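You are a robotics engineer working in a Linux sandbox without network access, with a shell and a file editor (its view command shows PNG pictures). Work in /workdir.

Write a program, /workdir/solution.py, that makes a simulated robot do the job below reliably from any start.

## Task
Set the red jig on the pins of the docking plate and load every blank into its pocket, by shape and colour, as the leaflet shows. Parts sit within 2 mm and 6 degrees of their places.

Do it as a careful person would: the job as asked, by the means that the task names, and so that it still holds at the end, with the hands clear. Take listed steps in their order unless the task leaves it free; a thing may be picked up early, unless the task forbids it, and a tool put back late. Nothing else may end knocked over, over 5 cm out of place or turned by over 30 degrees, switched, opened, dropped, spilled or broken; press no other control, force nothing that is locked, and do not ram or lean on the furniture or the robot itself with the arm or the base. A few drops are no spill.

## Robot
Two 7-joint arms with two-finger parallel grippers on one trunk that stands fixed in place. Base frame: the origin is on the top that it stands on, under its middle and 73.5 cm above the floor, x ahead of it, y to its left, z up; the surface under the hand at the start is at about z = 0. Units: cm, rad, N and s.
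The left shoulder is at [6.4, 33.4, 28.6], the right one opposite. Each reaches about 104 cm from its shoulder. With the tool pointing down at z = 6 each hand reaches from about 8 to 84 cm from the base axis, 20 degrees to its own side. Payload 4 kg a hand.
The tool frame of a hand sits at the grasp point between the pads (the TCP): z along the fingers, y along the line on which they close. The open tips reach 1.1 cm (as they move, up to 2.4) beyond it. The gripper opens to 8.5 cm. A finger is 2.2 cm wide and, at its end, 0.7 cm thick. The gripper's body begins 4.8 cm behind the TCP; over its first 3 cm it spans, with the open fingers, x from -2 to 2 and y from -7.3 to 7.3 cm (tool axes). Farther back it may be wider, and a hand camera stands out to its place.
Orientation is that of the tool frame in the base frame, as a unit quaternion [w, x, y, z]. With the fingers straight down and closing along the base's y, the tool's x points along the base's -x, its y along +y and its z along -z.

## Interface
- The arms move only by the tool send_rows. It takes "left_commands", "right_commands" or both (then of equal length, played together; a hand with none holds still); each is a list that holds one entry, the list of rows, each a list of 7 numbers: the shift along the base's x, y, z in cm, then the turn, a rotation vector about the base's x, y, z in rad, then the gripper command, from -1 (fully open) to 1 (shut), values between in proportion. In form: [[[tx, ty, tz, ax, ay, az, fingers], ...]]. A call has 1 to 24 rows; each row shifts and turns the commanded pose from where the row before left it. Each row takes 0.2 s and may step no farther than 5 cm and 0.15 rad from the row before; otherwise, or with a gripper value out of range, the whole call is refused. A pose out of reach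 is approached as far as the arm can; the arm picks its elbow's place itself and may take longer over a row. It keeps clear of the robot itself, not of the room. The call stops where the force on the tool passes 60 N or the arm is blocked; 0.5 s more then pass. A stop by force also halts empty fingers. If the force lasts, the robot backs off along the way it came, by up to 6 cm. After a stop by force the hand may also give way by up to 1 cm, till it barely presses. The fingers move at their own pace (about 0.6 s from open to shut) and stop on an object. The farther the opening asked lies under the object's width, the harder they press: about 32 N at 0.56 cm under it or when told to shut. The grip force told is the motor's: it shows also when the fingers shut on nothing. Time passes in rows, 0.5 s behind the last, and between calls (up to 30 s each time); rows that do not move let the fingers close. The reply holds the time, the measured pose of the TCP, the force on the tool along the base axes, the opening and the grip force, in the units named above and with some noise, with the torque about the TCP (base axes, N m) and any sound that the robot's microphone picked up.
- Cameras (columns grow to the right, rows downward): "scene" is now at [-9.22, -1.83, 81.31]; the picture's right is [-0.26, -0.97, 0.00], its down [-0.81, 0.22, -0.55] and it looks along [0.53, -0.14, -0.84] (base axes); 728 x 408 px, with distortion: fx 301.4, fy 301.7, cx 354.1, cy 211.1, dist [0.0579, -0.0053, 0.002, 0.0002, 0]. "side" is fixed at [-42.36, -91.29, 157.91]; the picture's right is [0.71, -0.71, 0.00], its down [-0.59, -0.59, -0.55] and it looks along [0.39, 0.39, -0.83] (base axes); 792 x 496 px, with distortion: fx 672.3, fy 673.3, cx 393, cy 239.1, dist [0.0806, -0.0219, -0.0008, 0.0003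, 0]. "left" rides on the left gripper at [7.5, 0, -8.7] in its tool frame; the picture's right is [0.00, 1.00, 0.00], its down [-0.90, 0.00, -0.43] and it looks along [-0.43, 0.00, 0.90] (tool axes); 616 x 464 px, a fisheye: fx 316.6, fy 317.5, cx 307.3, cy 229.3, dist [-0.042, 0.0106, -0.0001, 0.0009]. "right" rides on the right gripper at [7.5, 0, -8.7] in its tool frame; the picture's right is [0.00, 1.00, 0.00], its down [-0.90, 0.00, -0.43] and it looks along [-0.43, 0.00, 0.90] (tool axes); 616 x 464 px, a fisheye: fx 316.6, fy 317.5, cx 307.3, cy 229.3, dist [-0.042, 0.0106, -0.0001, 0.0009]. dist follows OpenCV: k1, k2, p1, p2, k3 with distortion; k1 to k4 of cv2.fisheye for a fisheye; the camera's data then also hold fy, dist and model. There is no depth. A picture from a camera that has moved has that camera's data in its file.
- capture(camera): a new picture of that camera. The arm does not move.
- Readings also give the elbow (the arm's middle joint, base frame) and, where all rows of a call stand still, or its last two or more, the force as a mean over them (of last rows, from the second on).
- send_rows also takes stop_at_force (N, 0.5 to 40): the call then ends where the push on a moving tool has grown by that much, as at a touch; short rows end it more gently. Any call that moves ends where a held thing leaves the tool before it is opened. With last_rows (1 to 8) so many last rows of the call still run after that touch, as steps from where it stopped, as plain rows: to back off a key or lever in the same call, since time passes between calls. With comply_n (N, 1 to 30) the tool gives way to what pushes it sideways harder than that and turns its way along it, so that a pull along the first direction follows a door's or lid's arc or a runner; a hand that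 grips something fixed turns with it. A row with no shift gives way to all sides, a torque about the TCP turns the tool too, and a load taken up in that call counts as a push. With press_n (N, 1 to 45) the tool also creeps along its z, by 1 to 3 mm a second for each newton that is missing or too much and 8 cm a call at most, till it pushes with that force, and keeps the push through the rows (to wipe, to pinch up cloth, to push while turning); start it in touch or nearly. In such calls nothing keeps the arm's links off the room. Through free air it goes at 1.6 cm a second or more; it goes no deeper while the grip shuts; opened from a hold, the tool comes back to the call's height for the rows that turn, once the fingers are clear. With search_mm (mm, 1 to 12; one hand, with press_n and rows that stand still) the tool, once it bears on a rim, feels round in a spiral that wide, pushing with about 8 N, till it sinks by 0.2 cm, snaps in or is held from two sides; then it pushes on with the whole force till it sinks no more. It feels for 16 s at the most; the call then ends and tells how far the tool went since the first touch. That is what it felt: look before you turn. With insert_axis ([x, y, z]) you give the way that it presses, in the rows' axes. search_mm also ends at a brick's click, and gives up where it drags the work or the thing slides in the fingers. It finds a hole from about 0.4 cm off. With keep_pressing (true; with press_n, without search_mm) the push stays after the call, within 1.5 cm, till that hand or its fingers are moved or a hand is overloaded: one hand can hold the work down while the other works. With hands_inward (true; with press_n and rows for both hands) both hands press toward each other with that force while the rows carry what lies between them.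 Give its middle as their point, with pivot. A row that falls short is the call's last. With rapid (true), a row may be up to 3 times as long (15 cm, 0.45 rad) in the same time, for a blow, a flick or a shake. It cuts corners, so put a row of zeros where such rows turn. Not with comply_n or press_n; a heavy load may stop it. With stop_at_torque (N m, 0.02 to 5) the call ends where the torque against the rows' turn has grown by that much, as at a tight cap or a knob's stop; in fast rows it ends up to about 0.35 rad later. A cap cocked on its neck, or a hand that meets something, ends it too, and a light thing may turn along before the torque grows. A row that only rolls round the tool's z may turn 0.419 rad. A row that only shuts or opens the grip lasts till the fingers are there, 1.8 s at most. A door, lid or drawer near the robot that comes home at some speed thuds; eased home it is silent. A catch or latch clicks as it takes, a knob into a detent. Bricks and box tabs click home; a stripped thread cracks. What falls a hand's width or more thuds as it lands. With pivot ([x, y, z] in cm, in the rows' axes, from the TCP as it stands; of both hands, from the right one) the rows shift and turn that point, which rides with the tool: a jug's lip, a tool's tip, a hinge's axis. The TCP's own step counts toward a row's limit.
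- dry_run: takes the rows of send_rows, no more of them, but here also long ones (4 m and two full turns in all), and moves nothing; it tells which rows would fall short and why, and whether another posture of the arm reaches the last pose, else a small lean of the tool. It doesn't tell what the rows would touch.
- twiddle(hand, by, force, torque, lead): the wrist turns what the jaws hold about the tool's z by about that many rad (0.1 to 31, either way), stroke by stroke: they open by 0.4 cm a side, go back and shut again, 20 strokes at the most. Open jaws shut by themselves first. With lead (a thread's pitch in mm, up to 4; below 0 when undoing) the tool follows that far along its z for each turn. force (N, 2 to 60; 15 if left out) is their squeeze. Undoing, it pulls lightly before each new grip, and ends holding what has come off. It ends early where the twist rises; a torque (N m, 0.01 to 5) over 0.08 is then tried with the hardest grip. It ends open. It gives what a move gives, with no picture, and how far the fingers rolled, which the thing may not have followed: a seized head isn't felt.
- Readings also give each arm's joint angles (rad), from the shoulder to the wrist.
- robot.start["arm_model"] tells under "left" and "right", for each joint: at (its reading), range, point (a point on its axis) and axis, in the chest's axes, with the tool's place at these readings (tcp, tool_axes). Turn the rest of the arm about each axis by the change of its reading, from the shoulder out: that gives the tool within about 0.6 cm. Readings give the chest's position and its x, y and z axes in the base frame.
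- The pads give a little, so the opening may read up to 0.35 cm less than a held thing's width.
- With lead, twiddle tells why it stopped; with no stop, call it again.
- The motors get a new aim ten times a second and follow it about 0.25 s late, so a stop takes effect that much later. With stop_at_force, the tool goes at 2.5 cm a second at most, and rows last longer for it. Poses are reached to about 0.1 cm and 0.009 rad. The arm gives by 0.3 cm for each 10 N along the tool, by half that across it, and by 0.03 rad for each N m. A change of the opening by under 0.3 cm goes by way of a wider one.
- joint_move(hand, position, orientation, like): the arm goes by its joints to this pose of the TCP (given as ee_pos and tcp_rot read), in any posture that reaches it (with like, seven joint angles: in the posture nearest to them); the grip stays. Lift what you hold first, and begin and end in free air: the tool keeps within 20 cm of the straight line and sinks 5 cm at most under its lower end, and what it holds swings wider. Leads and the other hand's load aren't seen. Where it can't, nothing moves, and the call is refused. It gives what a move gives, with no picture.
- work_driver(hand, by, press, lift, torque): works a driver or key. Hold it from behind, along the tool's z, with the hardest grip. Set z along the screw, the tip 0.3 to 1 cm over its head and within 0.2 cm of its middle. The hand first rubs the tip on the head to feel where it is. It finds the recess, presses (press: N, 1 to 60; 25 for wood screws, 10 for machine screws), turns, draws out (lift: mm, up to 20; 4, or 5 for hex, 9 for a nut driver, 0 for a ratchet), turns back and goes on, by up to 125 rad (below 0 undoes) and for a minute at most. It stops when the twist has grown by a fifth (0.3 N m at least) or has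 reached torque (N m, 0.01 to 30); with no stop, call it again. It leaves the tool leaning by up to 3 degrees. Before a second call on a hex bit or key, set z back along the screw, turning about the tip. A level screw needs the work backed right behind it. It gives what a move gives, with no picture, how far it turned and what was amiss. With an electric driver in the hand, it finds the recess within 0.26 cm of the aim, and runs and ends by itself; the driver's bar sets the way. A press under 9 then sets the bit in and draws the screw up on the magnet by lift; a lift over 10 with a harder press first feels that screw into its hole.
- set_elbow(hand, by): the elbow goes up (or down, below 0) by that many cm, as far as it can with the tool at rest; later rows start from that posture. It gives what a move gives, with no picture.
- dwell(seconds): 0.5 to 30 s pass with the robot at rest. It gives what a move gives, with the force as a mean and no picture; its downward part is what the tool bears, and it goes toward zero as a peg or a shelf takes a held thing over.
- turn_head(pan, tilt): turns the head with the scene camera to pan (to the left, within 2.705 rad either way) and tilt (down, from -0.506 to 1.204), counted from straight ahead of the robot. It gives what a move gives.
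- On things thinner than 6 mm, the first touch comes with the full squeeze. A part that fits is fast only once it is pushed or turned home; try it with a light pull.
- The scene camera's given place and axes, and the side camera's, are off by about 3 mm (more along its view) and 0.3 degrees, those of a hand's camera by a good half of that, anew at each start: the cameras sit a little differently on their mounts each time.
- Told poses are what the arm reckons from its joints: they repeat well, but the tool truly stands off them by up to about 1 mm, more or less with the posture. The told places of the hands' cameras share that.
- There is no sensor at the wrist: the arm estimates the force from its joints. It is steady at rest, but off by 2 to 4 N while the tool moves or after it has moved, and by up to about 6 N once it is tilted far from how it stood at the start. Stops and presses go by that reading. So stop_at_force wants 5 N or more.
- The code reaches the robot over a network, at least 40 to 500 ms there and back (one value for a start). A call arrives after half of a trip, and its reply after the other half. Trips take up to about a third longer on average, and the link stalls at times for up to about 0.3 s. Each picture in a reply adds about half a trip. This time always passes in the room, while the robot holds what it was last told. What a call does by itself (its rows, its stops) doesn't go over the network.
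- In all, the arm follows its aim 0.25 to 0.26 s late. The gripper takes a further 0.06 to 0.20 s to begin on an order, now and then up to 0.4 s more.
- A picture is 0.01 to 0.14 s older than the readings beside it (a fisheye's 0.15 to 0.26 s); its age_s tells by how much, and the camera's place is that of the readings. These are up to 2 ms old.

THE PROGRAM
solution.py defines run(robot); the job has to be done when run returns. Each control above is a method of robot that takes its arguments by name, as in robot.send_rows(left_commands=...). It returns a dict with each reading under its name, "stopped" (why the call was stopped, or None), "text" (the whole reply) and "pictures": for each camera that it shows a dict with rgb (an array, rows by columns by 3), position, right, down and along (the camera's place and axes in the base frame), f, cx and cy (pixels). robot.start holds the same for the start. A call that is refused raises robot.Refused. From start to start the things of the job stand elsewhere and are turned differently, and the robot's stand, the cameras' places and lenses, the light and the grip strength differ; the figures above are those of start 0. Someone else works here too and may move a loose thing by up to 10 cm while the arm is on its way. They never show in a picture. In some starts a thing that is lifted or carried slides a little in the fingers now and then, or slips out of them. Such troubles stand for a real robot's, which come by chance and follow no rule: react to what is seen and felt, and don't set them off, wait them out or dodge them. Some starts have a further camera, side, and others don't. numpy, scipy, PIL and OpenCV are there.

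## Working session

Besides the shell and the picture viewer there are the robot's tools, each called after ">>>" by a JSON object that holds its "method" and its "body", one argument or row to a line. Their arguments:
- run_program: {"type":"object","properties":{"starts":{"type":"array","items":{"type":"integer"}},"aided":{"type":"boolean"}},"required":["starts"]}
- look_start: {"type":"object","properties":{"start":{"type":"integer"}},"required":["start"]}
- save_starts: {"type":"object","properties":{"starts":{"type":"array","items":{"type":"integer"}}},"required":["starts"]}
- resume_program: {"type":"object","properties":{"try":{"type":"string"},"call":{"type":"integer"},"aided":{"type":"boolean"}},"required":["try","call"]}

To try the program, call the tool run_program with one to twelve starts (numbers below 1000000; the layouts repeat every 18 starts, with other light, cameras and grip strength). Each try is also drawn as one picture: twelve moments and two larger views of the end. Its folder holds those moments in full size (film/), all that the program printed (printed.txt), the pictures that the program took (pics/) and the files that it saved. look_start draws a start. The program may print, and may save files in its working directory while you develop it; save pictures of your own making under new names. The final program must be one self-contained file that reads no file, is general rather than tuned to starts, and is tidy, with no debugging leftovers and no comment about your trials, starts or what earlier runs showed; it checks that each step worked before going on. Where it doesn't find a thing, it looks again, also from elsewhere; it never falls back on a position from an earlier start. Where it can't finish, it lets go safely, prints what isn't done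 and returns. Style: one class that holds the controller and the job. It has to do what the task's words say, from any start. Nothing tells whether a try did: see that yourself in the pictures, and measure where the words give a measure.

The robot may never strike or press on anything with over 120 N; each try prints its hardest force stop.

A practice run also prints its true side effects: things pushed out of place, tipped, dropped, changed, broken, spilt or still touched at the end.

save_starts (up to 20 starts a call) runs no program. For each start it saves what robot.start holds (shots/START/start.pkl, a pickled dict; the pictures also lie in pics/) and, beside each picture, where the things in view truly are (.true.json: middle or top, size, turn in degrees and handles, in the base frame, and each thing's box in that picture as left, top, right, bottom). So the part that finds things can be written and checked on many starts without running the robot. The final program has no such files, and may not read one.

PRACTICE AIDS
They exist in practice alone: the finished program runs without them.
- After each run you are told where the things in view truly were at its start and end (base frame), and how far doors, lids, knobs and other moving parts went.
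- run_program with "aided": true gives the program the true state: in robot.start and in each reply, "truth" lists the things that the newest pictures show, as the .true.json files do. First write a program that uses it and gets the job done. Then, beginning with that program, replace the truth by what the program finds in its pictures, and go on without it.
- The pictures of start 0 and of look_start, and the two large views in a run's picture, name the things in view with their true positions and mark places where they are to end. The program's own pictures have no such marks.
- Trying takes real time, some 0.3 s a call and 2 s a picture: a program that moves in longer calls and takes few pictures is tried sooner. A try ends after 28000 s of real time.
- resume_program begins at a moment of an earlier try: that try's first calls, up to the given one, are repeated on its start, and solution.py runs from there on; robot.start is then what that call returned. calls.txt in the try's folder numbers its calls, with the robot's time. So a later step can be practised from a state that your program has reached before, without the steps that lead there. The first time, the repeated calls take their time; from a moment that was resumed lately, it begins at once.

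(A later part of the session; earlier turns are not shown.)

```bash
cd /workdir && ls && wc -l src/*.py dev/*.py && cat dev/build.sh && cat src/a_model.py
```

```text
dev
pics
runs
shots
solution.py
src
start0
    73 src/a_model.py
   261 src/b_geom.py
   224 src/c_vision.py
   118 src/d_blanks.py
   708 src/e_job.py
    29 dev/base.py
    43 dev/cam.py
    11 dev/crop.py
    68 dev/fit0.py
    18 dev/layouts.py
    23 dev/lib.py
    75 dev/mock.py
    15 dev/mont.py
    14 dev/sheet.py
    13 dev/t1.py
    37 dev/t2.py
    12 dev/t3.py
    29 dev/t4.py
    13 dev/t4b.py
    17 dev/t5.py
    14 dev/t6.py
    11 dev/t7.py
    20 dev/t8.py
    13 dev/t9.py
    83 dev/z_dev.py
  1942 total
#!/bin/bash
cd /workdir
cat src/[a-y]_*.py > solution.py
[ "$1" = final ] || cat dev/z_dev.py >> solution.py
python -c "import ast;ast.parse(open('solution.py').read())" && wc -l solution.py
"""Set the red jig on the docking plate's pins and load the blanks as the leaflet shows.

Lengths are in cm and angles in rad, in the base frame. A pose is (x, y, z, yaw, roll, pitch).
A thing's pose is that of the middle of its top face. A hand's pose is that of the point between
its fingertips, with z up the fingers, y along their closing line and the camera on the -x side.
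"""
from functools import lru_cache
from itertools import islice, product
from types import SimpleNamespace

import cv2
import numpy as np
from scipy.spatial.transform import Rotation

PI = np.pi


def regular(corners, radius):
    angles = np.arange(corners) * 2 * PI / corners
    return radius * np.column_stack([np.cos(angles), np.sin(angles)])


def rectangle(half_x, half_y):
    return np.array([(-half_x, -half_y), (half_x, -half_y), (half_x, half_y), (-half_x, half_y)])


# Shapes: the outline, how often it repeats in a full turn, the bevel at its foot, grips as (turn, width, x, cost).
NAME = SimpleNamespace(
    outline=np.array([(-1.9, -1.3), (1.9, -1.3), (1.9, 0.4), (1.0, 1.3), (-1.9, 1.3)]), repeats=1, bevel=0.0,
    grips=[(0, 2.6, 0, 0), (PI, 2.6, 0, 0), (PI / 2, 3.8, 0, 1.5), (-PI / 2, 3.8, 0, 1.5)])
HEXAGON = SimpleNamespace(
    outline=regular(6, 1.6), repeats=6, bevel=0.09, grips=[(k * PI / 3, 2.8, 0, 0) for k in range(6)])
ROUND = SimpleNamespace(
    outline=regular(24, 1.405), repeats=24, bevel=0.09, grips=[(k * PI / 6, 2.8, 0, 0) for k in range(12)])
SHIELD = SimpleNamespace(
    outline=np.array([(-1.8, -1.3), (0.1, -1.3), (1.1, -0.8), (1.8, 0), (1.1, 0.8), (0.1, 1.3), (-1.8, 1.3)]),
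    repeats=1, bevel=0.02,
    grips=[(0, 2.6, -0.5, 0), (PI, 2.6, -0.5, 0), (PI / 2, 3.6, 0, 8), (-PI / 2, 3.6, 0, 8)])
JIG = SimpleNamespace(outline=rectangle(12.2, 10.5), repeats=1, grips=[(0, 1.8, 0, 0), (PI, 1.8, 0, 0)])
BLANKS = {"white": NAME, "blue": HEXAGON, "yellow": HEXAGON, "gold": ROUND, "black": ROUND, "beech": SHIELD}
SHAPES = {**BLANKS, "jig": JIG}

# The leaflet's loading steps in their order: (colour, x, y, turn) in the jig, FRONT at the lower right.
POCKETS = [
    ("white", -8.7, 8.2, 0), ("white", -2.9, 8.2, 0), ("white", 2.9, 8.2, PI), ("white", 8.7, 8.2, PI),
    ("blue", -8.7, 3.6, 0), ("yellow", -2.9, 3.6, 0), ("yellow", 2.9, 3.6, 0), ("blue", 8.7, 3.6, 0),
    ("gold", -8.7, -3.6, 0), ("black", -2.9, -3.6, 0), ("gold", 2.9, -3.6, 0), ("black", 8.7, -3.6, 0),
    ("beech", -8.78, -8.2, PI), ("beech", -2.82, -8.2, 0), ("beech", 2.98, -8.2, 0),
]
BLANK_HEIGHT, JIG_HEIGHT, POCKET_DEPTH, POCKET_RIM = 1.4, 1.0, 0.6, 0.165
HANDLE, HANDLE_HEIGHT = rectangle(4.0, 0.9), 2.4
PLATE, PLATE_HEIGHT = rectangle(14.0, 12.0), 0.8
PINS, PIN_HEIGHT = (-11.0, 11.0), 1.5
RESTING_HEIGHTS = (1.4, 2.2, 2.6, 3.2, 4.0)  # a blank's top on: table, plate, pocket, jig, seated blank
BENCH_FRONT, BENCH_BACK, BENCH_SIDE = 47.0, 39.5, 62.0  # the free bench top, from the plate's middle
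SHEET_HALF_WIDTH, SHEET_LENGTH, SHEET_SLOPE, SHEET_FOOT = 21.0, 29.7, PI / 3, 0.8
SHEET_PICTURES = [(-5, 19.3), (5, 18.8), (15, 18.9), (-15, 6.0), (-5, 5.9), (5, 7.1), (15, 6.5)]

SHOULDERS = {"left": np.array([6.4, 33.4, 28.6]), "right": np.array([6.4, -33.4, 28.6])}
UPPER_ARM, FOREARM = 42.1, 31.4
STAND = [  # the arms' feet, and the mast's foot, neck, bracket and pole: outline, middle of the top, depth
    (regular(12, 5.7), (6, 33, 36), 36), (regular(12, 5.7), (6, -33, 36), 36), (regular(12, 5.5), (0, 0, 4.5), 4.5),
    (rectangle(3.6, 3.6), (0, 0, 9), 9), (rectangle(10.1, 2.6), (-3, 0, 11), 3.5), (rectangle(7, 2), (-4.5, 0, 99), 90)]
TIP, WRIST, FULL_OPENING = 2.37, 33.4, 8.5  # the TCP and the wrist from the fingertips

TILTS = (0.0, 0.17, -0.17, 0.35, -0.35, 0.52, -0.52, 0.78, -0.78)
LIFT = 2.2  # how high things are carried
STANDOFF, JIG_STANDOFF = 4.4, 11.0  # how far back a hand looks before it grips
GRIP_PLAY, RELEASE_PLAY = 1.2, 0.7  # how much wider than a thing the fingers open
BLANK_GRIP_LEVELS = ((-0.7, 0.0), (-0.45, 2.0), (-1.05, 0.5))  # fingertips from the top face, and cost
JIG_GRIP_LEVELS = ((0.45, 0.0),)
LIKELY, SURE = 0.57, 0.7  # scores of a blank's match
ATTEMPTS, LOOKS, SURVEYS = 8, 10, 20  # for one thing: grips, and close looks and wide looks before a grip
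```

```bash
cd /workdir && cat src/c_vision.py
```

```text
# ---------------------------------------------------------------- pictures

def make_view(picture):
    left, _, right = np.linalg.svd(np.array([picture["right"], picture["down"], picture["along"]]))
    rgb = np.asarray(picture["rgb"], np.float32)
    view = SimpleNamespace(
        rgb=rgb, place=np.array(picture["position"], float), axes=left @ right,
        focus=np.array([picture["f"], picture.get("fy", picture["f"])]),
        centre=np.array([picture["cx"], picture["cy"]]), dist=picture.get("dist", np.zeros(5)),
        fisheye=picture.get("model") == "fisheye", free=np.zeros(rgb.shape[:2], np.uint8))
    view.free[3:-3, 3:-3] = 1
    if view.fisheye:
        rows, columns = np.indices(view.free.shape)
        view.free[np.hypot(columns - view.centre[0], rows - view.centre[1]) > 0.99 * view.focus[0]] = 0
    return view


def changed(view, **fields):
    return SimpleNamespace(**{**vars(view), **fields})


def remounted(view, mount):
    """The view of a camera that is shifted and turned a little on its mount."""
    return changed(view, place=view.place + mount[:3] @ view.axes,
                   axes=Rotation.from_rotvec(mount[3:]).as_matrix().T @ view.axes)


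def project(view, points):
    local = (np.asarray(points) - view.place) @ view.axes.T
    k = view.dist
    if view.fisheye:
        radius = np.hypot(local[..., 0], local[..., 1]) + 1e-9
        angle = np.arctan2(radius, local[..., 2])
        bent = angle * np.polyval([k[3], k[2], k[1], k[0], 1], np.minimum(angle, 1.5) ** 2)
        return local[..., :2] * (bent / radius)[..., None] * view.focus + view.centre
    depth = np.maximum(local[..., 2], 1e-3)
    x, y = local[..., 0] / depth, local[..., 1] / depth
    square = x * x + y * y
    bend = np.polyval([k[4], k[1], k[0], 1], np.minimum(square, 4))
    return np.stack([x * bend + 2 * k[2] * x * y + k[3] * (square + 2 * x * x),
                     y * bend + 2 * k[3] * x * y + k[2] * (square + 2 * y * y)], -1) * view.focus + view.centre


def sample(image, pixels, how=cv2.INTER_LINEAR):
    grid = np.clip(pixels, -9, 9999).astype(np.float32)
    values = cv2.remap(image, grid.reshape(grid.shape[0], -1, 2), None, how)
    return values.reshape(grid.shape[:-1] + image.shape[2:])


def in_sight(view, points):
    return sample(view.free, project(view, points), cv2.INTER_NEAREST) > 0


def without(view, bodies, margin=2):
    """The view with what convex bodies hide masked out."""
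    hidden = np.zeros_like(view.free)
    for body in bodies:
        hull = cv2.convexHull(np.clip(project(view, body), -2000, 2000).round().astype(np.int32))
        cv2.fillConvexPoly(hidden, hull, 1)
    hidden = cv2.dilate(hidden, np.ones((2 * margin + 1, 2 * margin + 1), np.uint8))
    return changed(view, free=view.free * (1 - hidden))


def level_grid(centre, half, step):
    count = int(np.ceil(half / step))
    x, y = np.meshgrid(*2 * [np.arange(-count, count + 1) * step])
    return np.stack([x, y, 0 * x], axis=-1) + centre[:3]


def redness(rgb):
    return (rgb[..., 0] - np.maximum(rgb[..., 1], rgb[..., 2])) / (rgb[..., 0] + 20)


def edge_maps(view, grid, bins):
    """How sharp an edge crosses each point of a level grid (0 to 1), for each way it may face."""
    pixels = project(view, grid)
    free = sample(view.free, pixels, cv2.INTER_NEAREST)
    patch = cv2.GaussianBlur(sample(view.rgb, pixels), (0, 0), 0.7)
    dy, dx = np.gradient(patch, axis=(0, 1))
    xx, xy, yy = (dx * dx).sum(axis=2), (dx * dy).sum(axis=2), (dy * dy).sum(axis=2)
    maps = np.empty((bins,) + free.shape, np.float32)
    for index in range(bins):
        cos, sin = float(np.cos(index * PI / bins)), float(np.sin(index * PI / bins))
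        square = np.maximum(cos * cos * xx + 2 * cos * sin * xy + sin * sin * yy, 0)
        across, along = np.sqrt(square), np.sqrt(np.maximum(xx + yy - square, 0))
        shift = np.array([round(3 * sin), round(3 * cos)])
        beside = np.minimum(np.roll(across, shift, (0, 1)), np.roll(across, -shift, (0, 1)))
        sharp = np.maximum(across - 0.7 * beside - 1.2 * along, 0)
        maps[index] = free * sharp / (sharp + 5)
    return maps


def facing_edges(view, edges, pose, grow=0.0):
    """Points and normals of a thing's edges in the base frame, and which of them the camera sees."""
    axes = axes_of(pose)
    normals = edges[:, 3:5] @ axes[:, :2].T
    points = edges[:, :3] @ axes.T + pose[:3] + grow * normals * (edges[:, 2:3] >= 0)
    towards = view.place - points
    facing = (towards * normals).sum(axis=1) / np.linalg.norm(towards, axis=1)
    return points, normals, edges[:, 5] * (facing - 0.12) >= 0


def search_edges(view, maps, centre, step, edges, yaws, reach):
    """The pose near a centre at which a thing's edges lie best on the edge maps, and its score."""
    bins, middle = len(maps), maps.shape[1] // 2
    span = np.broadcast_to(np.round(np.asarray(reach) / step).astype(int), 2)
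    windows = np.lib.stride_tricks.sliding_window_view(maps, 2 * span[::-1] + 1, axis=(1, 2))
    best = (-1.0, None)
    for yaw in yaws:
        points, normals, seen = facing_edges(view, edges, pose_of(*centre[:3], yaw))
        rays = points[seen] - view.place
        flat = view.place + rays * (centre[2] - view.place[2]) / rays[:, 2:]
        cells = np.round((flat - centre[:3])[:, :2] / step).astype(int) + middle - span
        cells = np.clip(cells, 0, np.array(windows.shape[2:0:-1]) - 1)
        ways = np.round(np.arctan2(normals[seen, 1], normals[seen, 0]) * bins / PI).astype(int) % bins
        scores = windows[ways, cells[:, 1], cells[:, 0]].mean(axis=0)
        row, column = np.unravel_index(scores.argmax(), scores.shape)
        if scores[row, column] > best[0]:
            x, y = centre[:2] + (np.array([column, row]) - span) * step
            best = (float(scores[row, column]), pose_of(x, y, centre[2], yaw))
    return best


def edge_offsets(view, pixels, normals, reach, into_red):
    """How far along its normal the nearest clear edge lies from each pixel, and its weight."""
    steps = np.arange(-reach - 1, reach + 1.01, 0.25)
    line = pixels[:, None] + steps[:, None] * normals[:, None]
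    beside = normals[:, None, ::-1] * [-1, 1]
    profile = sum(sample(view.rgb, line + side * beside, cv2.INTER_CUBIC) for side in (-1, 0, 1)) / 3
    slope = (profile[:, 6:] - profile[:, :-6]) / 1.5
    slope = slope[..., 0] - slope[..., 1] if into_red else np.linalg.norm(slope, axis=2)
    steps = steps[4:-4]
    before, here, after = slope[:, :-2], slope[:, 1:-1], slope[:, 2:]
    peaks = np.where((here >= before) & (here > after), here, 0)
    chosen = np.arange(len(pixels)), (peaks / (1 + (steps / reach) ** 2)).argmax(axis=1)
    bend = np.minimum(before[chosen] - 2 * here[chosen] + after[chosen], -1e-6)
    offsets = steps[chosen[1]] + 0.25 * np.clip((before[chosen] - after[chosen]) / (2 * bend), -0.5, 0.5)
    strength = np.maximum(peaks[chosen] - 2, 0)
    return offsets, strength / (strength + 6)


def fit_edges(views, edges, pose, freedom, reaches, into_red=False, mount_freedom=0.0):
    """Refine a pose, and the camera's mount, till the thing's edges lie on those in the views.

    The freedoms are the expected errors of the first guess; the outline may also look a little
    too large or small. The result holds the pose, the mount's correction, and the count and the
    share of the visible edge points that were met.
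    """
    spread = np.concatenate([freedom, [0.04], np.broadcast_to(mount_freedom, 6)])
    loose = np.flatnonzero(spread)
    first = np.concatenate([pose, np.zeros(7)])
    state = first.copy()

    def pixels_at(view, values, slide=0.0):
        points, normals, _ = facing_edges(view, edges, values[:6], values[6])
        return project(remounted(view, values[7:]), points + slide * np.cross([0, 0, 1], normals))

    for reach in reaches:
        slopes, offsets, weights = [], [], []
        for view in views:
            pixels = pixels_at(view, state)
            normals = (pixels_at(view, state, 0.01) - pixels)[:, ::-1] * [-1, 1]
            normals /= np.linalg.norm(normals, axis=1, keepdims=True) + 1e-12
            seen = facing_edges(view, edges, state[:6])[2] & (sample(view.free, pixels, cv2.INTER_NEAREST) > 0)
            if seen.any():
                found = edge_offsets(view, pixels[seen], normals[seen], reach, into_red)
                offsets.append(found[0])
                weights.append(found[1])
                moved = [pixels_at(view, state + 1e-4 * np.eye(13)[index]) for index in loose]
                slopes.append(((np.array(moved) - pixels) * normals).sum(axis=2).T[seen] / 1e-4)
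        if not slopes:
            return SimpleNamespace(pose=first[:6], mount=first[7:], count=0, share=0.0, misses=np.array([np.inf]))
        slopes, offsets, weights = np.vstack(slopes), np.concatenate(offsets), np.concatenate(weights)
        change, prior = np.zeros(len(loose)), spread[loose] ** -2.0
        for _ in range(6):
            robust = weights / (1 + ((offsets - slopes @ change) / max(0.7, reach / 2)) ** 2) ** 2
            change = np.linalg.solve(slopes.T @ (slopes * robust[:, None]) + np.diag(prior),
                                     slopes.T @ (robust * offsets) + prior * (first - state)[loose])
        state[loose] += change
    misses = np.where(weights > 0.25, np.abs(offsets - slopes @ change), np.inf)
    return SimpleNamespace(pose=state[:6], mount=state[7:], count=int((misses < 0.9).sum()),
                           share=float((misses < 0.9).mean()), misses=misses)


def spot_plate(view, centre, reach):
    """The docking plate's rough pose within reach of a centre, and how well it matches."""
    centre = np.array([*centre[:2], PLATE_HEIGHT])
    maps = edge_maps(view, level_grid(centre, reach + 19, 0.3), 12)
    maps = np.array([cv2.dilate(layer, np.ones((2, 2), np.uint8)) for layer in maps])
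    return search_edges(view, maps, centre, 0.3, outline(PLATE, 1.0), np.radians(np.arange(-134, -45, 2)), reach)


def spot_jig(view, centre, reach):
    """The jig's rough pose within reach of a centre, and how well it matches."""
    step = float(np.clip(np.linalg.norm(view.place - centre[:3]) / view.focus[0], 0.2, 0.3))
    maps = edge_maps(view, level_grid(centre, reach + 17, step), 12)
    maps = np.array([cv2.dilate(layer, np.ones((2, 2), np.uint8)) for layer in maps])
    return search_edges(view, maps, centre, step, jig_edges(0.8), np.radians(np.arange(0, 360, 2)), reach)


def spot_leaflet(view, plate):
    """The leaflet's pose behind the plate, by its red pictures and white margins, and the match."""
    red = [(x + dx, y + dy) for x, y in SHEET_PICTURES for dx in (-2.8, 0, 2.8) for dy in (-2, 0, 2)]
    white = [(x, y) for x in (-20, -10, 0, 10, 20) for y in (1, 3, 6, 9, 12, 16, 19, 22)]
    white += [(x, y) for x in (-15, -5, 5, 15) for y in (0.8, 14.2)]
    around = [(x, -1.2) for x in range(-20, 21, 4)] + [(x, y) for x in (-22.2, 22.2) for y in (1, 4, 7)]
    points = sheet_points(*np.array(red + white + around, float).T)
    tint = np.minimum(redness(view.rgb) - np.median(redness(view.rgb)), 0.25) / 0.25
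    light = view.rgb.min(axis=2) / 255
    best = (-1.0, placed([(0, 22)], plate)[0].tolist()[:2] + [plate[3]])
    for half, step, turns in ((24, 1.0, np.arange(-20, 21, 4)), (1.5, 0.25, np.arange(-3, 3.1, 0.5))):
        x, y, yaw = best[1]
        shifts = level_grid(np.array([x, y, 0]), half, step).reshape(-1, 1, 3)
        for turn in yaw + np.radians(turns):
            pixels = project(view, placed(points, pose_of(0, 0, 0, turn)) + shifts)
            tints, lights = sample(tint, pixels), sample(light, pixels)
            sheet = slice(len(red), len(red) + len(white))
            scores = (tints[:, :len(red)].mean(axis=1) - np.abs(tints[:, sheet]).mean(axis=1)
                      + lights[:, sheet].mean(axis=1) - lights[:, sheet.stop:].mean(axis=1))
            if scores.max() > best[0]:
                best = (float(scores.max()), [*shifts[scores.argmax(), 0, :2], turn])
    return best[0], pose_of(*best[1][:2], 0, best[1][2])
```

```bash
cd /workdir && cat src/d_blanks.py
```

```text
def blank_spots(view, height):
    """Places on a level at which edges close round something of a blank's size, best first."""
    above = view.place[2] - height
    step = float(np.clip(1.3 * above / view.focus[0], 0.12, 0.25))
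    grid = level_grid(np.array([*view.place[:2], height]), min(1.7 * above + 3, 90), step)
    seen = np.argwhere(in_sight(view, grid[::8, ::8])) * 8
    if not len(seen):
        return []
    grid = grid[seen[:, 0].min():seen[:, 0].max() + 1, seen[:, 1].min():seen[:, 1].max() + 1]
    maps, votes = edge_maps(view, grid, 8), []
    size = int(np.ceil(2.3 / step))
    for index in range(16):
        way = np.array([np.cos(index * PI / 8), np.sin(index * PI / 8)])
        kernel = np.zeros((2 * size + 1, 2 * size + 1), np.uint8)
        for radius, aside in product(np.arange(1.2, 2.05, step / 2), np.arange(-0.4, 0.41, step / 2)):
            column, row = np.round((radius * way + aside * way[::-1] * [-1, 1]) / step).astype(int) + size
            kernel[row, column] = 1
        votes.append(cv2.dilate(maps[index % 8], kernel, borderValue=0))
    votes = cv2.GaussianBlur(np.mean(votes, axis=0), (0, 0), 0.25 / step)
    peaks = (votes == cv2.dilate(votes, np.ones((2 * size + 1, 2 * size + 1), np.uint8))) & (votes > 0.25)
    return list(grid[peaks][np.argsort(-votes[peaks])])


def blank_colours(view, polygon, pose):
    """What a blank's top, its whole body and the ground round it look like."""
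    inside = np.vstack([outline(polygon, 0.3)[:, :2] * share for share in (0.2, 0.5, 0.8)])
    points, _, seen = facing_edges(view, outline(polygon, 0.2, -0.6, -0.05, side=1), pose)
    top = sample(view.rgb, project(view, placed(inside, pose)))
    body = np.vstack([top, sample(view.rgb, project(view, np.vstack([points[seen], pose[:3]])))])
    ring = pose[:3] + np.column_stack([regular(32, 3.0), np.full(32, -0.8)])
    ground = sample(view.rgb, project(view, ring[in_sight(view, ring) | (np.arange(32) == 0)]))
    return top, body, ground


def colour_doubts(top, body, ground, on_table=True):
    """For each kind of blank, how much the colours speak against it (0 to 1)."""
    def doubt(value, sure, never):
        return float(np.clip((value - sure) / (never - sure), 0, 1))

    tinted = np.ptp(ground, axis=1) > 0.25 * (ground.max(axis=1) + 20)
    clutter = doubt(tinted.mean(), 0.25, 0.55) * on_table
    ground = np.median(ground, axis=0)
    cast = np.clip((ground + 15) / (ground.mean() + 15), 0.85, 1.15)
    top, body = (top + 15) / cast, (body + 15) / cast
    warmth = np.log(body[:, :2].mean(axis=1) / body[:, 2])
    warm, cold = np.percentile(warmth, 85), -np.percentile(warmth, 15)
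    light = np.log(np.median(top.mean(axis=1)) / (ground.mean() + 15))
    dark = np.log(np.percentile(body.mean(axis=1), 8) / (ground.mean() + 15))
    middle = np.median(top, axis=0)
    red = max(doubt(np.log(middle[0] / middle[1]), 0.45, 0.7), clutter)
    return {
        "white": max(doubt(abs(np.median(warmth)), 0.12, 0.3), doubt(light, 0.05, -0.3), red),
        "blue": max(doubt(cold, 0.3, 0.1), red),
        "yellow": max(doubt(warm, 0.4, 0.12), red),
        "gold": max(doubt(warm, 0.4, 0.12), red),
        "black": max(doubt(max(warm, cold), 0.2, 0.4), doubt(dark, -0.5, -0.1), red),
        "beech": max(doubt(warm, 0.2, 0.05), doubt(np.median(warmth), 0.55, 0.85), doubt(light, -0.2, -0.7), red),
    }


def colour_doubt(views, kind, pose):
    """How much the colours in several views speak against a blank of this kind at a pose, on any ground."""
    colours = [blank_colours(view, SHAPES[kind].outline, pose) for view in views]
    return np.median([colour_doubts(*seen, on_table=False)[kind] for seen in colours])


def pixel_size(view, point):
    """How much of a level face at a point one pixel covers."""
    return np.linalg.norm(view.place - point) ** 1.5 / (view.place[2] - point[2]) ** 0.5 / view.focus[0]


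def turns_of(shape):
    return np.arange(0, 2 * PI / shape.repeats - 1e-6, PI / 30 if shape is not ROUND else PI)


def identify_blank(view, spot, reach=0.7):
    """The blank that best explains the picture at a spot: its kind, pose and score."""
    pixel = pixel_size(view, spot)
    step = float(np.clip(pixel, 0.05, 0.2))
    maps = edge_maps(view, level_grid(spot, reach + 5, step), 18)
    matches = []
    for shape in (NAME, HEXAGON, ROUND, SHIELD):
        edges = blank_edges(shape)
        score, pose = search_edges(view, maps, spot, step, edges, turns_of(shape), reach)
        fit = fit_edges([view], edges, pose, [0.2, 0.2, 0, 0.1 * (shape is not ROUND), 0, 0], (2, 1.5))
        doubts = colour_doubts(*blank_colours(view, shape.outline, fit.pose))
        matches += [SimpleNamespace(kind=kind, pose=fit.pose, pixel=pixel, score=(score + fit.share - doubts[kind]) / 2)
                    for kind in BLANKS if BLANKS[kind] is shape]
    return max(matches, key=lambda match: match.score)


def trace_blank(views, kind, near):
    """A blank of a known kind near a place, at any height and lean, from several views; or None."""
    shape, best = SHAPES[kind], None
    freedom = [0.3, 0.3, 0.3, 0.1 * (shape is not ROUND), 0.2, 0.2]
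    for height in RESTING_HEIGHTS:
        centre = np.array([*near[:2], height])
        maps = np.mean([edge_maps(view, level_grid(centre, 17, 0.12), 12) for view in views], axis=0)
        maps = np.array([cv2.dilate(layer, np.ones((3, 3), np.uint8)) for layer in maps])
        pose = search_edges(views[0], maps, centre, 0.12, outline(shape.outline, 0.3), turns_of(shape), 14)[1]
        fit = fit_edges(views, blank_edges(shape), pose, freedom, (8, 6, 4, 3, 2))
        score = fit.share * min(fit.count / 80, 1) - 0.5 * colour_doubt(views, kind, fit.pose)
        if score > (best.score if best else 0.4):
            best = SimpleNamespace(kind=kind, pose=resting(fit.pose, RESTING_HEIGHTS, 0.25), score=score, pixel=0.0)
    return best


def fit_held_blank(view, kind, pose, hand):
    """A held blank as it is seen; it may lie a little off along the fingers' width, or have slid down."""
    shape, fits = SHAPES[kind], []
    for shift, slide in product((0, -0.15, 0.15), (0, 0.3, 0.55)):
        guess = raised(pose, -slide) + pose_of(*shift * axes_of(hand)[:, 0])
        freedom = [0.1, 0.1, 0.08 if slide else 0.04, 0.01 * (shape is not ROUND), 0, 0]
        fit = fit_edges([view], blank_edges(shape, 0.1), guess, freedom, (6, 3, 2))
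        fits.append((fit.share - 0.2 * (slide > 0) - 0.1 * abs(shift), fit))
    return max(fits, key=lambda pair: pair[0])[1]
```

```bash
cd /workdir && cat src/b_geom.py
```

```text
# ---------------------------------------------------------------- geometry

def wrap(angle, period=2 * PI):
    return (angle + period / 2) % period - period / 2


def pose_of(x, y, z, yaw=0.0, roll=0.0, pitch=0.0):
    return np.array([x, y, z, yaw, roll, pitch], float)


def raised(pose, height):
    return pose + pose_of(0, 0, height)


def axes_of(pose):
    """The axes (columns) of one pose or of many."""
    return Rotation.from_euler("ZXY", pose[..., 3:]).as_matrix()


def pose_from(place, axes):
    return np.concatenate([place, Rotation.from_matrix(axes).as_euler("ZXY")], axis=-1)


def combined(outer, inner):
    """Poses that are given in the frame of another pose, in the frame round that one."""
    axes = axes_of(outer)
    return pose_from(outer[..., :3] + (axes @ inner[..., :3, None])[..., 0], axes @ axes_of(inner))


def inverse(pose):
    return pose_from(-pose[:3] @ axes_of(pose), axes_of(pose).T)


def apart(first, second):
    """The distance and the angle between two poses."""
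    turn = Rotation.from_matrix(axes_of(first).T @ axes_of(second))
    return np.linalg.norm(first[:3] - second[:3]), turn.magnitude()


def placed(points, pose):
    """Points of a thing (rows of x, y and perhaps z) in the base frame, at one pose or at many."""
    points = np.atleast_2d(np.asarray(points, float))
    return points @ axes_of(pose)[..., :points.shape[-1]].swapaxes(-1, -2) + pose[..., None, :3]


def seen_from(pose, points):
    """Base frame points in the level frame of a thing."""
    cos, sin = np.cos(pose[3]), np.sin(pose[3])
    return (np.asarray(points)[..., :3] - pose[:3]) @ np.array([[cos, -sin, 0], [sin, cos, 0], [0, 0, 1]])


def resting(pose, heights, tolerance):
    """A measured pose set level at one of these heights, if it is close to that."""
    height = min(heights, key=lambda height: abs(height - pose[2]))
    flat = abs(height - pose[2]) < tolerance and np.hypot(*pose[4:]) < 0.12
    return pose_of(*pose[:2], height, pose[3]) if flat else pose


def pocket_pose(index, jig):
    """The pose of a blank that sits in its pocket."""
    _, x, y, turn = POCKETS[index]
    return combined(jig, pose_of(x, y, BLANK_HEIGHT - POCKET_DEPTH, turn))


def between(path, stride, twist):
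    """Poses along a path, from its first one on, at most a stride and a twist apart."""
    poses = [path[0]]
    for start, end in zip(path, path[1:]):
        turn = np.linalg.norm((end - start)[3:])
        count = int(max(np.linalg.norm((end - start)[:3]) / stride, turn / twist)) + 1
        poses += list(np.linspace(start, end, count + 1)[1:])
    return np.array(poses)


def outline(polygon, step, z=0.0, grow=0.0, side=0):
    """Points along a polygon's sides, as rows of x, y, z, the outward normal's x, y and the side.

    With a side of 1 an edge counts only where it faces the camera, with -1 only where it doesn't.
    """
    rows = []
    for start, end in zip(polygon, np.roll(polygon, -1, axis=0)):
        length = np.linalg.norm(end - start)
        along = (end - start) / length
        normal = np.array([along[1], -along[0]])
        count = max(1, round(length / step))
        for share in (np.arange(count) + 0.5) / count:
            rows.append([*(start + share * length * along + grow * normal), z, *normal, side])
    return np.array(rows)


def prism(polygon, top, bottom):
    return np.array([(x, y, z) for x, y in polygon for z in (top, bottom)])


def polygon_gap(polygon, points):
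    """How far points lie outside a convex polygon; below zero inside."""
    sides = np.roll(polygon, -1, axis=0) - polygon
    normals = sides[:, ::-1] * [1, -1] / np.linalg.norm(sides, axis=1, keepdims=True)
    return (points[..., :2] @ normals.T - (polygon * normals).sum(axis=1)).max(axis=-1)


def solid(polygon, pose, depth=99.0, floor=False):
    """An upright prism under a pose; a floor may be approached more closely from above."""
    return SimpleNamespace(polygon=polygon, pose=pose, depth=depth, weight=4 if floor else 1)


def solid_gap(body, points):
    """How far points lie from a solid; only right up to 1 cm."""
    gaps, low = np.ones(points.shape[:-1]), points[..., 2] < body.pose[2] + 1
    local = seen_from(body.pose, points[low])
    gaps[low] = np.max([polygon_gap(body.polygon, local), body.weight * local[:, 2], -body.depth - local[:, 2]], axis=0)
    return gaps


def blank_edges(shape, step=0.2):
    foot = outline(shape.outline, 1.5 * step, shape.bevel - BLANK_HEIGHT, side=1)
    return np.vstack([outline(shape.outline, step), foot])


@lru_cache
def jig_edges(step):
    """The borders of the jig's red face, with normals that point into the red."""
    parts = [outline(JIG.outline, step) * [1, 1, 1, -1, -1, 1]]
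    for colour, x, y, turn in POCKETS:
        rim = outline(SHAPES[colour].outline, 0.1, grow=POCKET_RIM)
        rim = rim[np.linspace(0, len(rim), round(11 / step), endpoint=False).astype(int)]
        parts.append(rim * np.cos(turn) + [x, y, 0, 0, 0, 0])
    return np.vstack(parts)


@lru_cache
def skin_of(kind):
    """Points on the underside and the rim of a thing."""
    if kind != "jig":
        return outline(SHAPES[kind].outline, 0.8, -BLANK_HEIGHT)[:, :3]
    return np.array(list(product(np.linspace(-12.2, 12.2, 17), np.linspace(-10.5, 10.5, 15), [-JIG_HEIGHT])))


def body_of(kind, pose):
    """The corners of what stands out of a thing: a whole blank, or the jig's handle."""
    if kind == "jig":
        return placed(prism(HANDLE, HANDLE_HEIGHT, 0.0), pose)
    return placed(prism(SHAPES[kind].outline, 0.0, -BLANK_HEIGHT), pose)


def sheet_points(across, up):
    """Points on the leaflet's face, from the table under the middle of its foot."""
    across, up = np.broadcast_arrays(across, up)
    return np.stack([across, up * np.cos(SHEET_SLOPE), SHEET_FOOT + up * np.sin(SHEET_SLOPE)], axis=-1)


def sheet_gap(leaflet, points):
    """How far points lie from the leaflet and the room under it."""
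    x, y, z = np.moveaxis(seen_from(leaflet, points), -1, 0)
    _, back, top = sheet_points(0.0, SHEET_LENGTH)
    before = np.maximum((z - SHEET_FOOT) * np.cos(SHEET_SLOPE) - y * np.sin(SHEET_SLOPE), -y)
    return np.max([np.abs(x) - SHEET_HALF_WIDTH, before, y - back, z - top], axis=0)


def tip_rise(opening):
    """How far the fingertips draw back as the fingers open."""
    return 0.027 * max(opening - 1.5, 0) ** 2 - 0.03


def finger_sections(opening, play=0.0):
    """Cross-sections of one finger and its links in the hand's frame, from the tip up."""
    tip, inner = tip_rise(opening), (opening + play) / 2
    sections = [(tip, 1.1, inner, inner + 0.75), (tip + 0.65, 1.1, inner, inner + 0.75),
                (tip + 0.7, 1.1, inner, inner + 1.4), (tip + 3.9, 1.1, inner, inner + 1.45),
                (tip + 4.6, 1.4, inner, inner + 3.1), (7.2, 2.0, 0.0, max(5.8, inner + 3.1)), (9.7, 2.0, 0.0, 7.0)]
    return np.array([[(x, y, z) for x in (-half, 0, half) for y in (near, far)]
                     for z, half, near, far in sections])


@lru_cache
def hand_points(opening, play=0.0):
    """Points on the skin of the fingers, the hand, its cameras and the wrist, in the hand's frame."""
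    sections = finger_sections(opening, play)
    finger = np.vstack([sections, (sections[2:-1] + sections[3:]) / 2]).reshape(-1, 3)
    body = [(x, y, z) for x, y in regular(8, 4.0) for z in (11.4, 14.4, 18.4, 23.4, 28.4, WRIST)]
    for xs, half_width, zs in (((-6.2, -8.0, -9.7), 1.6, (10.4, 13.9)), ((5.9,), 1.7, (10.4, 14.4)),
                               ((-4.5, -7.6), 4.4, (16.4, 18.9))):
        body += list(product(xs, (-half_width, 0, half_width), zs))
    return np.vstack([finger, finger * [1, -1, 1], body])


def play_for(kind):
    return 2 * GRIP_PLAY if kind == "jig" else GRIP_PLAY


def tilt_cost(tilt):
    """A hand works best upright, and sees least when its camera is on the low side."""
    return 6 * np.abs(tilt) + 3 * np.maximum(-tilt, 0)


@lru_cache
def grips_of(kind):
    """All grips on a thing: the hand's poses in its frame, widths, costs, and which are alike by symmetry."""
    shape, holds, widths, costs, styles = SHAPES[kind], [], [], [], []
    levels = JIG_GRIP_LEVELS if kind == "jig" else BLANK_GRIP_LEVELS
    for (turn, width, x, cost), tilt, (level, extra) in product(shape.grips, TILTS, levels):
        back = 0.75 * np.sin(2 * tilt)
        height = level + 1.1 * abs(np.sin(tilt)) - tip_rise(width)
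        holds.append(pose_of(x - back * np.cos(turn), -back * np.sin(turn), height, turn, 0, tilt))
        widths.append(width)
        costs.append(cost + extra + tilt_cost(tilt))
        styles.append((tilt, level, turn if shape.repeats == 1 else 0))
    alike = (np.array(styles)[:, None] == np.array(styles)).all(axis=2)
    return np.array(holds), widths, np.array(costs), alike


def arm_state(hand, poses):
    """For hand poses, with the elbow up: the last joint's roll, the upper arm's lean, and the slack to the limits."""
    axes = axes_of(poses)
    reach = poses[..., :3] + WRIST * axes[..., 2] - SHOULDERS[hand]
    length, way = np.linalg.norm(reach, axis=-1), np.arctan2(reach[..., 1], reach[..., 0])
    spread = (length ** 2 + FOREARM ** 2 - UPPER_ARM ** 2) / (2 * length * FOREARM)
    slope = np.arcsin(reach[..., 2] / length) - np.arccos(np.clip(spread, -1, 1))
    forearm = np.stack([np.cos(slope) * np.cos(way), np.cos(slope) * np.sin(way), np.sin(slope)], axis=-1)
    upper = reach - FOREARM * forearm
    lean = np.arctan2(upper[..., 0] * np.cos(way) + upper[..., 1] * np.sin(way), upper[..., 2])
    x, y, z = np.moveaxis((forearm[..., None, :] @ axes)[..., 0, :], -1, 0)
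    roll = np.arctan2(y, -x)
    slack = [(2.85 - np.abs(way)) / 0.4, (length - 24.8) / 4, (70.5 - length) / 6, (lean - 0.08) / 0.2,
             (1.95 - np.arccos(-z)) / 0.3, (2.9 - np.abs(roll)) / 0.4]
    return SimpleNamespace(roll=roll, lean=lean, slack=np.min(slack, axis=0))


def strain(hand, *poses):
    """The cost of how close an arm comes to its limits at these poses; endless beyond them."""
    slack = np.min([arm_state(hand, pose).slack for pose in poses], axis=0)
    return np.where(slack < 0, np.inf, 2 * np.maximum(1 - slack, 0))


def paths_between(start, goal):
    """Paths between two poses, turning either way, at several heights and with detours; the shortest first."""
    detours = [(0, 0, 0.5, 0.5), (0, 0, 0, 1), (0, 0, 1, 0)]
    detours += [(x, y, 0.5, turned) for x, y in [*regular(8, 8), *regular(8, 20)] for turned in (0, 0.5, 1)]
    short, paths = wrap(goal[3] - start[3]), []
    for turn, rise in product((short, short - np.copysign(2 * PI, short)), (None, 0, 2.5, 7, 15, 27)):
        end = np.array([*goal[:3], start[3] + turn, *goal[4:]])
        first, last = start.copy(), end.copy()
        if rise is not None:
            first[2] = last[2] = max(start[2], end[2], min(start[2], end[2]) + rise)
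        for x, y, gone, turned in detours:
            via = first + (last - first) * np.repeat([gone, turned], 3) + pose_of(x, y, 0)
            paths.append(np.array([start, first, via, last, end]))
    legs = np.diff(paths, axis=1)
    lengths = np.maximum(np.linalg.norm(legs[..., :3] * [1, 1, 2], axis=2), 20 * np.linalg.norm(legs[..., 3:], axis=2))
    order = np.argsort(lengths.sum(axis=1).round(3), kind="stable")
    return [paths[index][[0, 1, 3, 4]] if index % len(detours) == 0 else paths[index] for index in order]


def rows_along(poses, opening):
    """Rows of send_rows that lead from the first of these hand poses through the others."""
    axes = axes_of(poses)
    shifts = np.diff(poses[:, :3] + TIP * axes[..., 2], axis=0)
    turns = Rotation.from_matrix(axes[1:] @ axes[:-1].swapaxes(1, 2)).as_rotvec()
    return np.column_stack([shifts, turns, np.full(len(turns), 1 - 2 * opening / FULL_OPENING)]).tolist()
```

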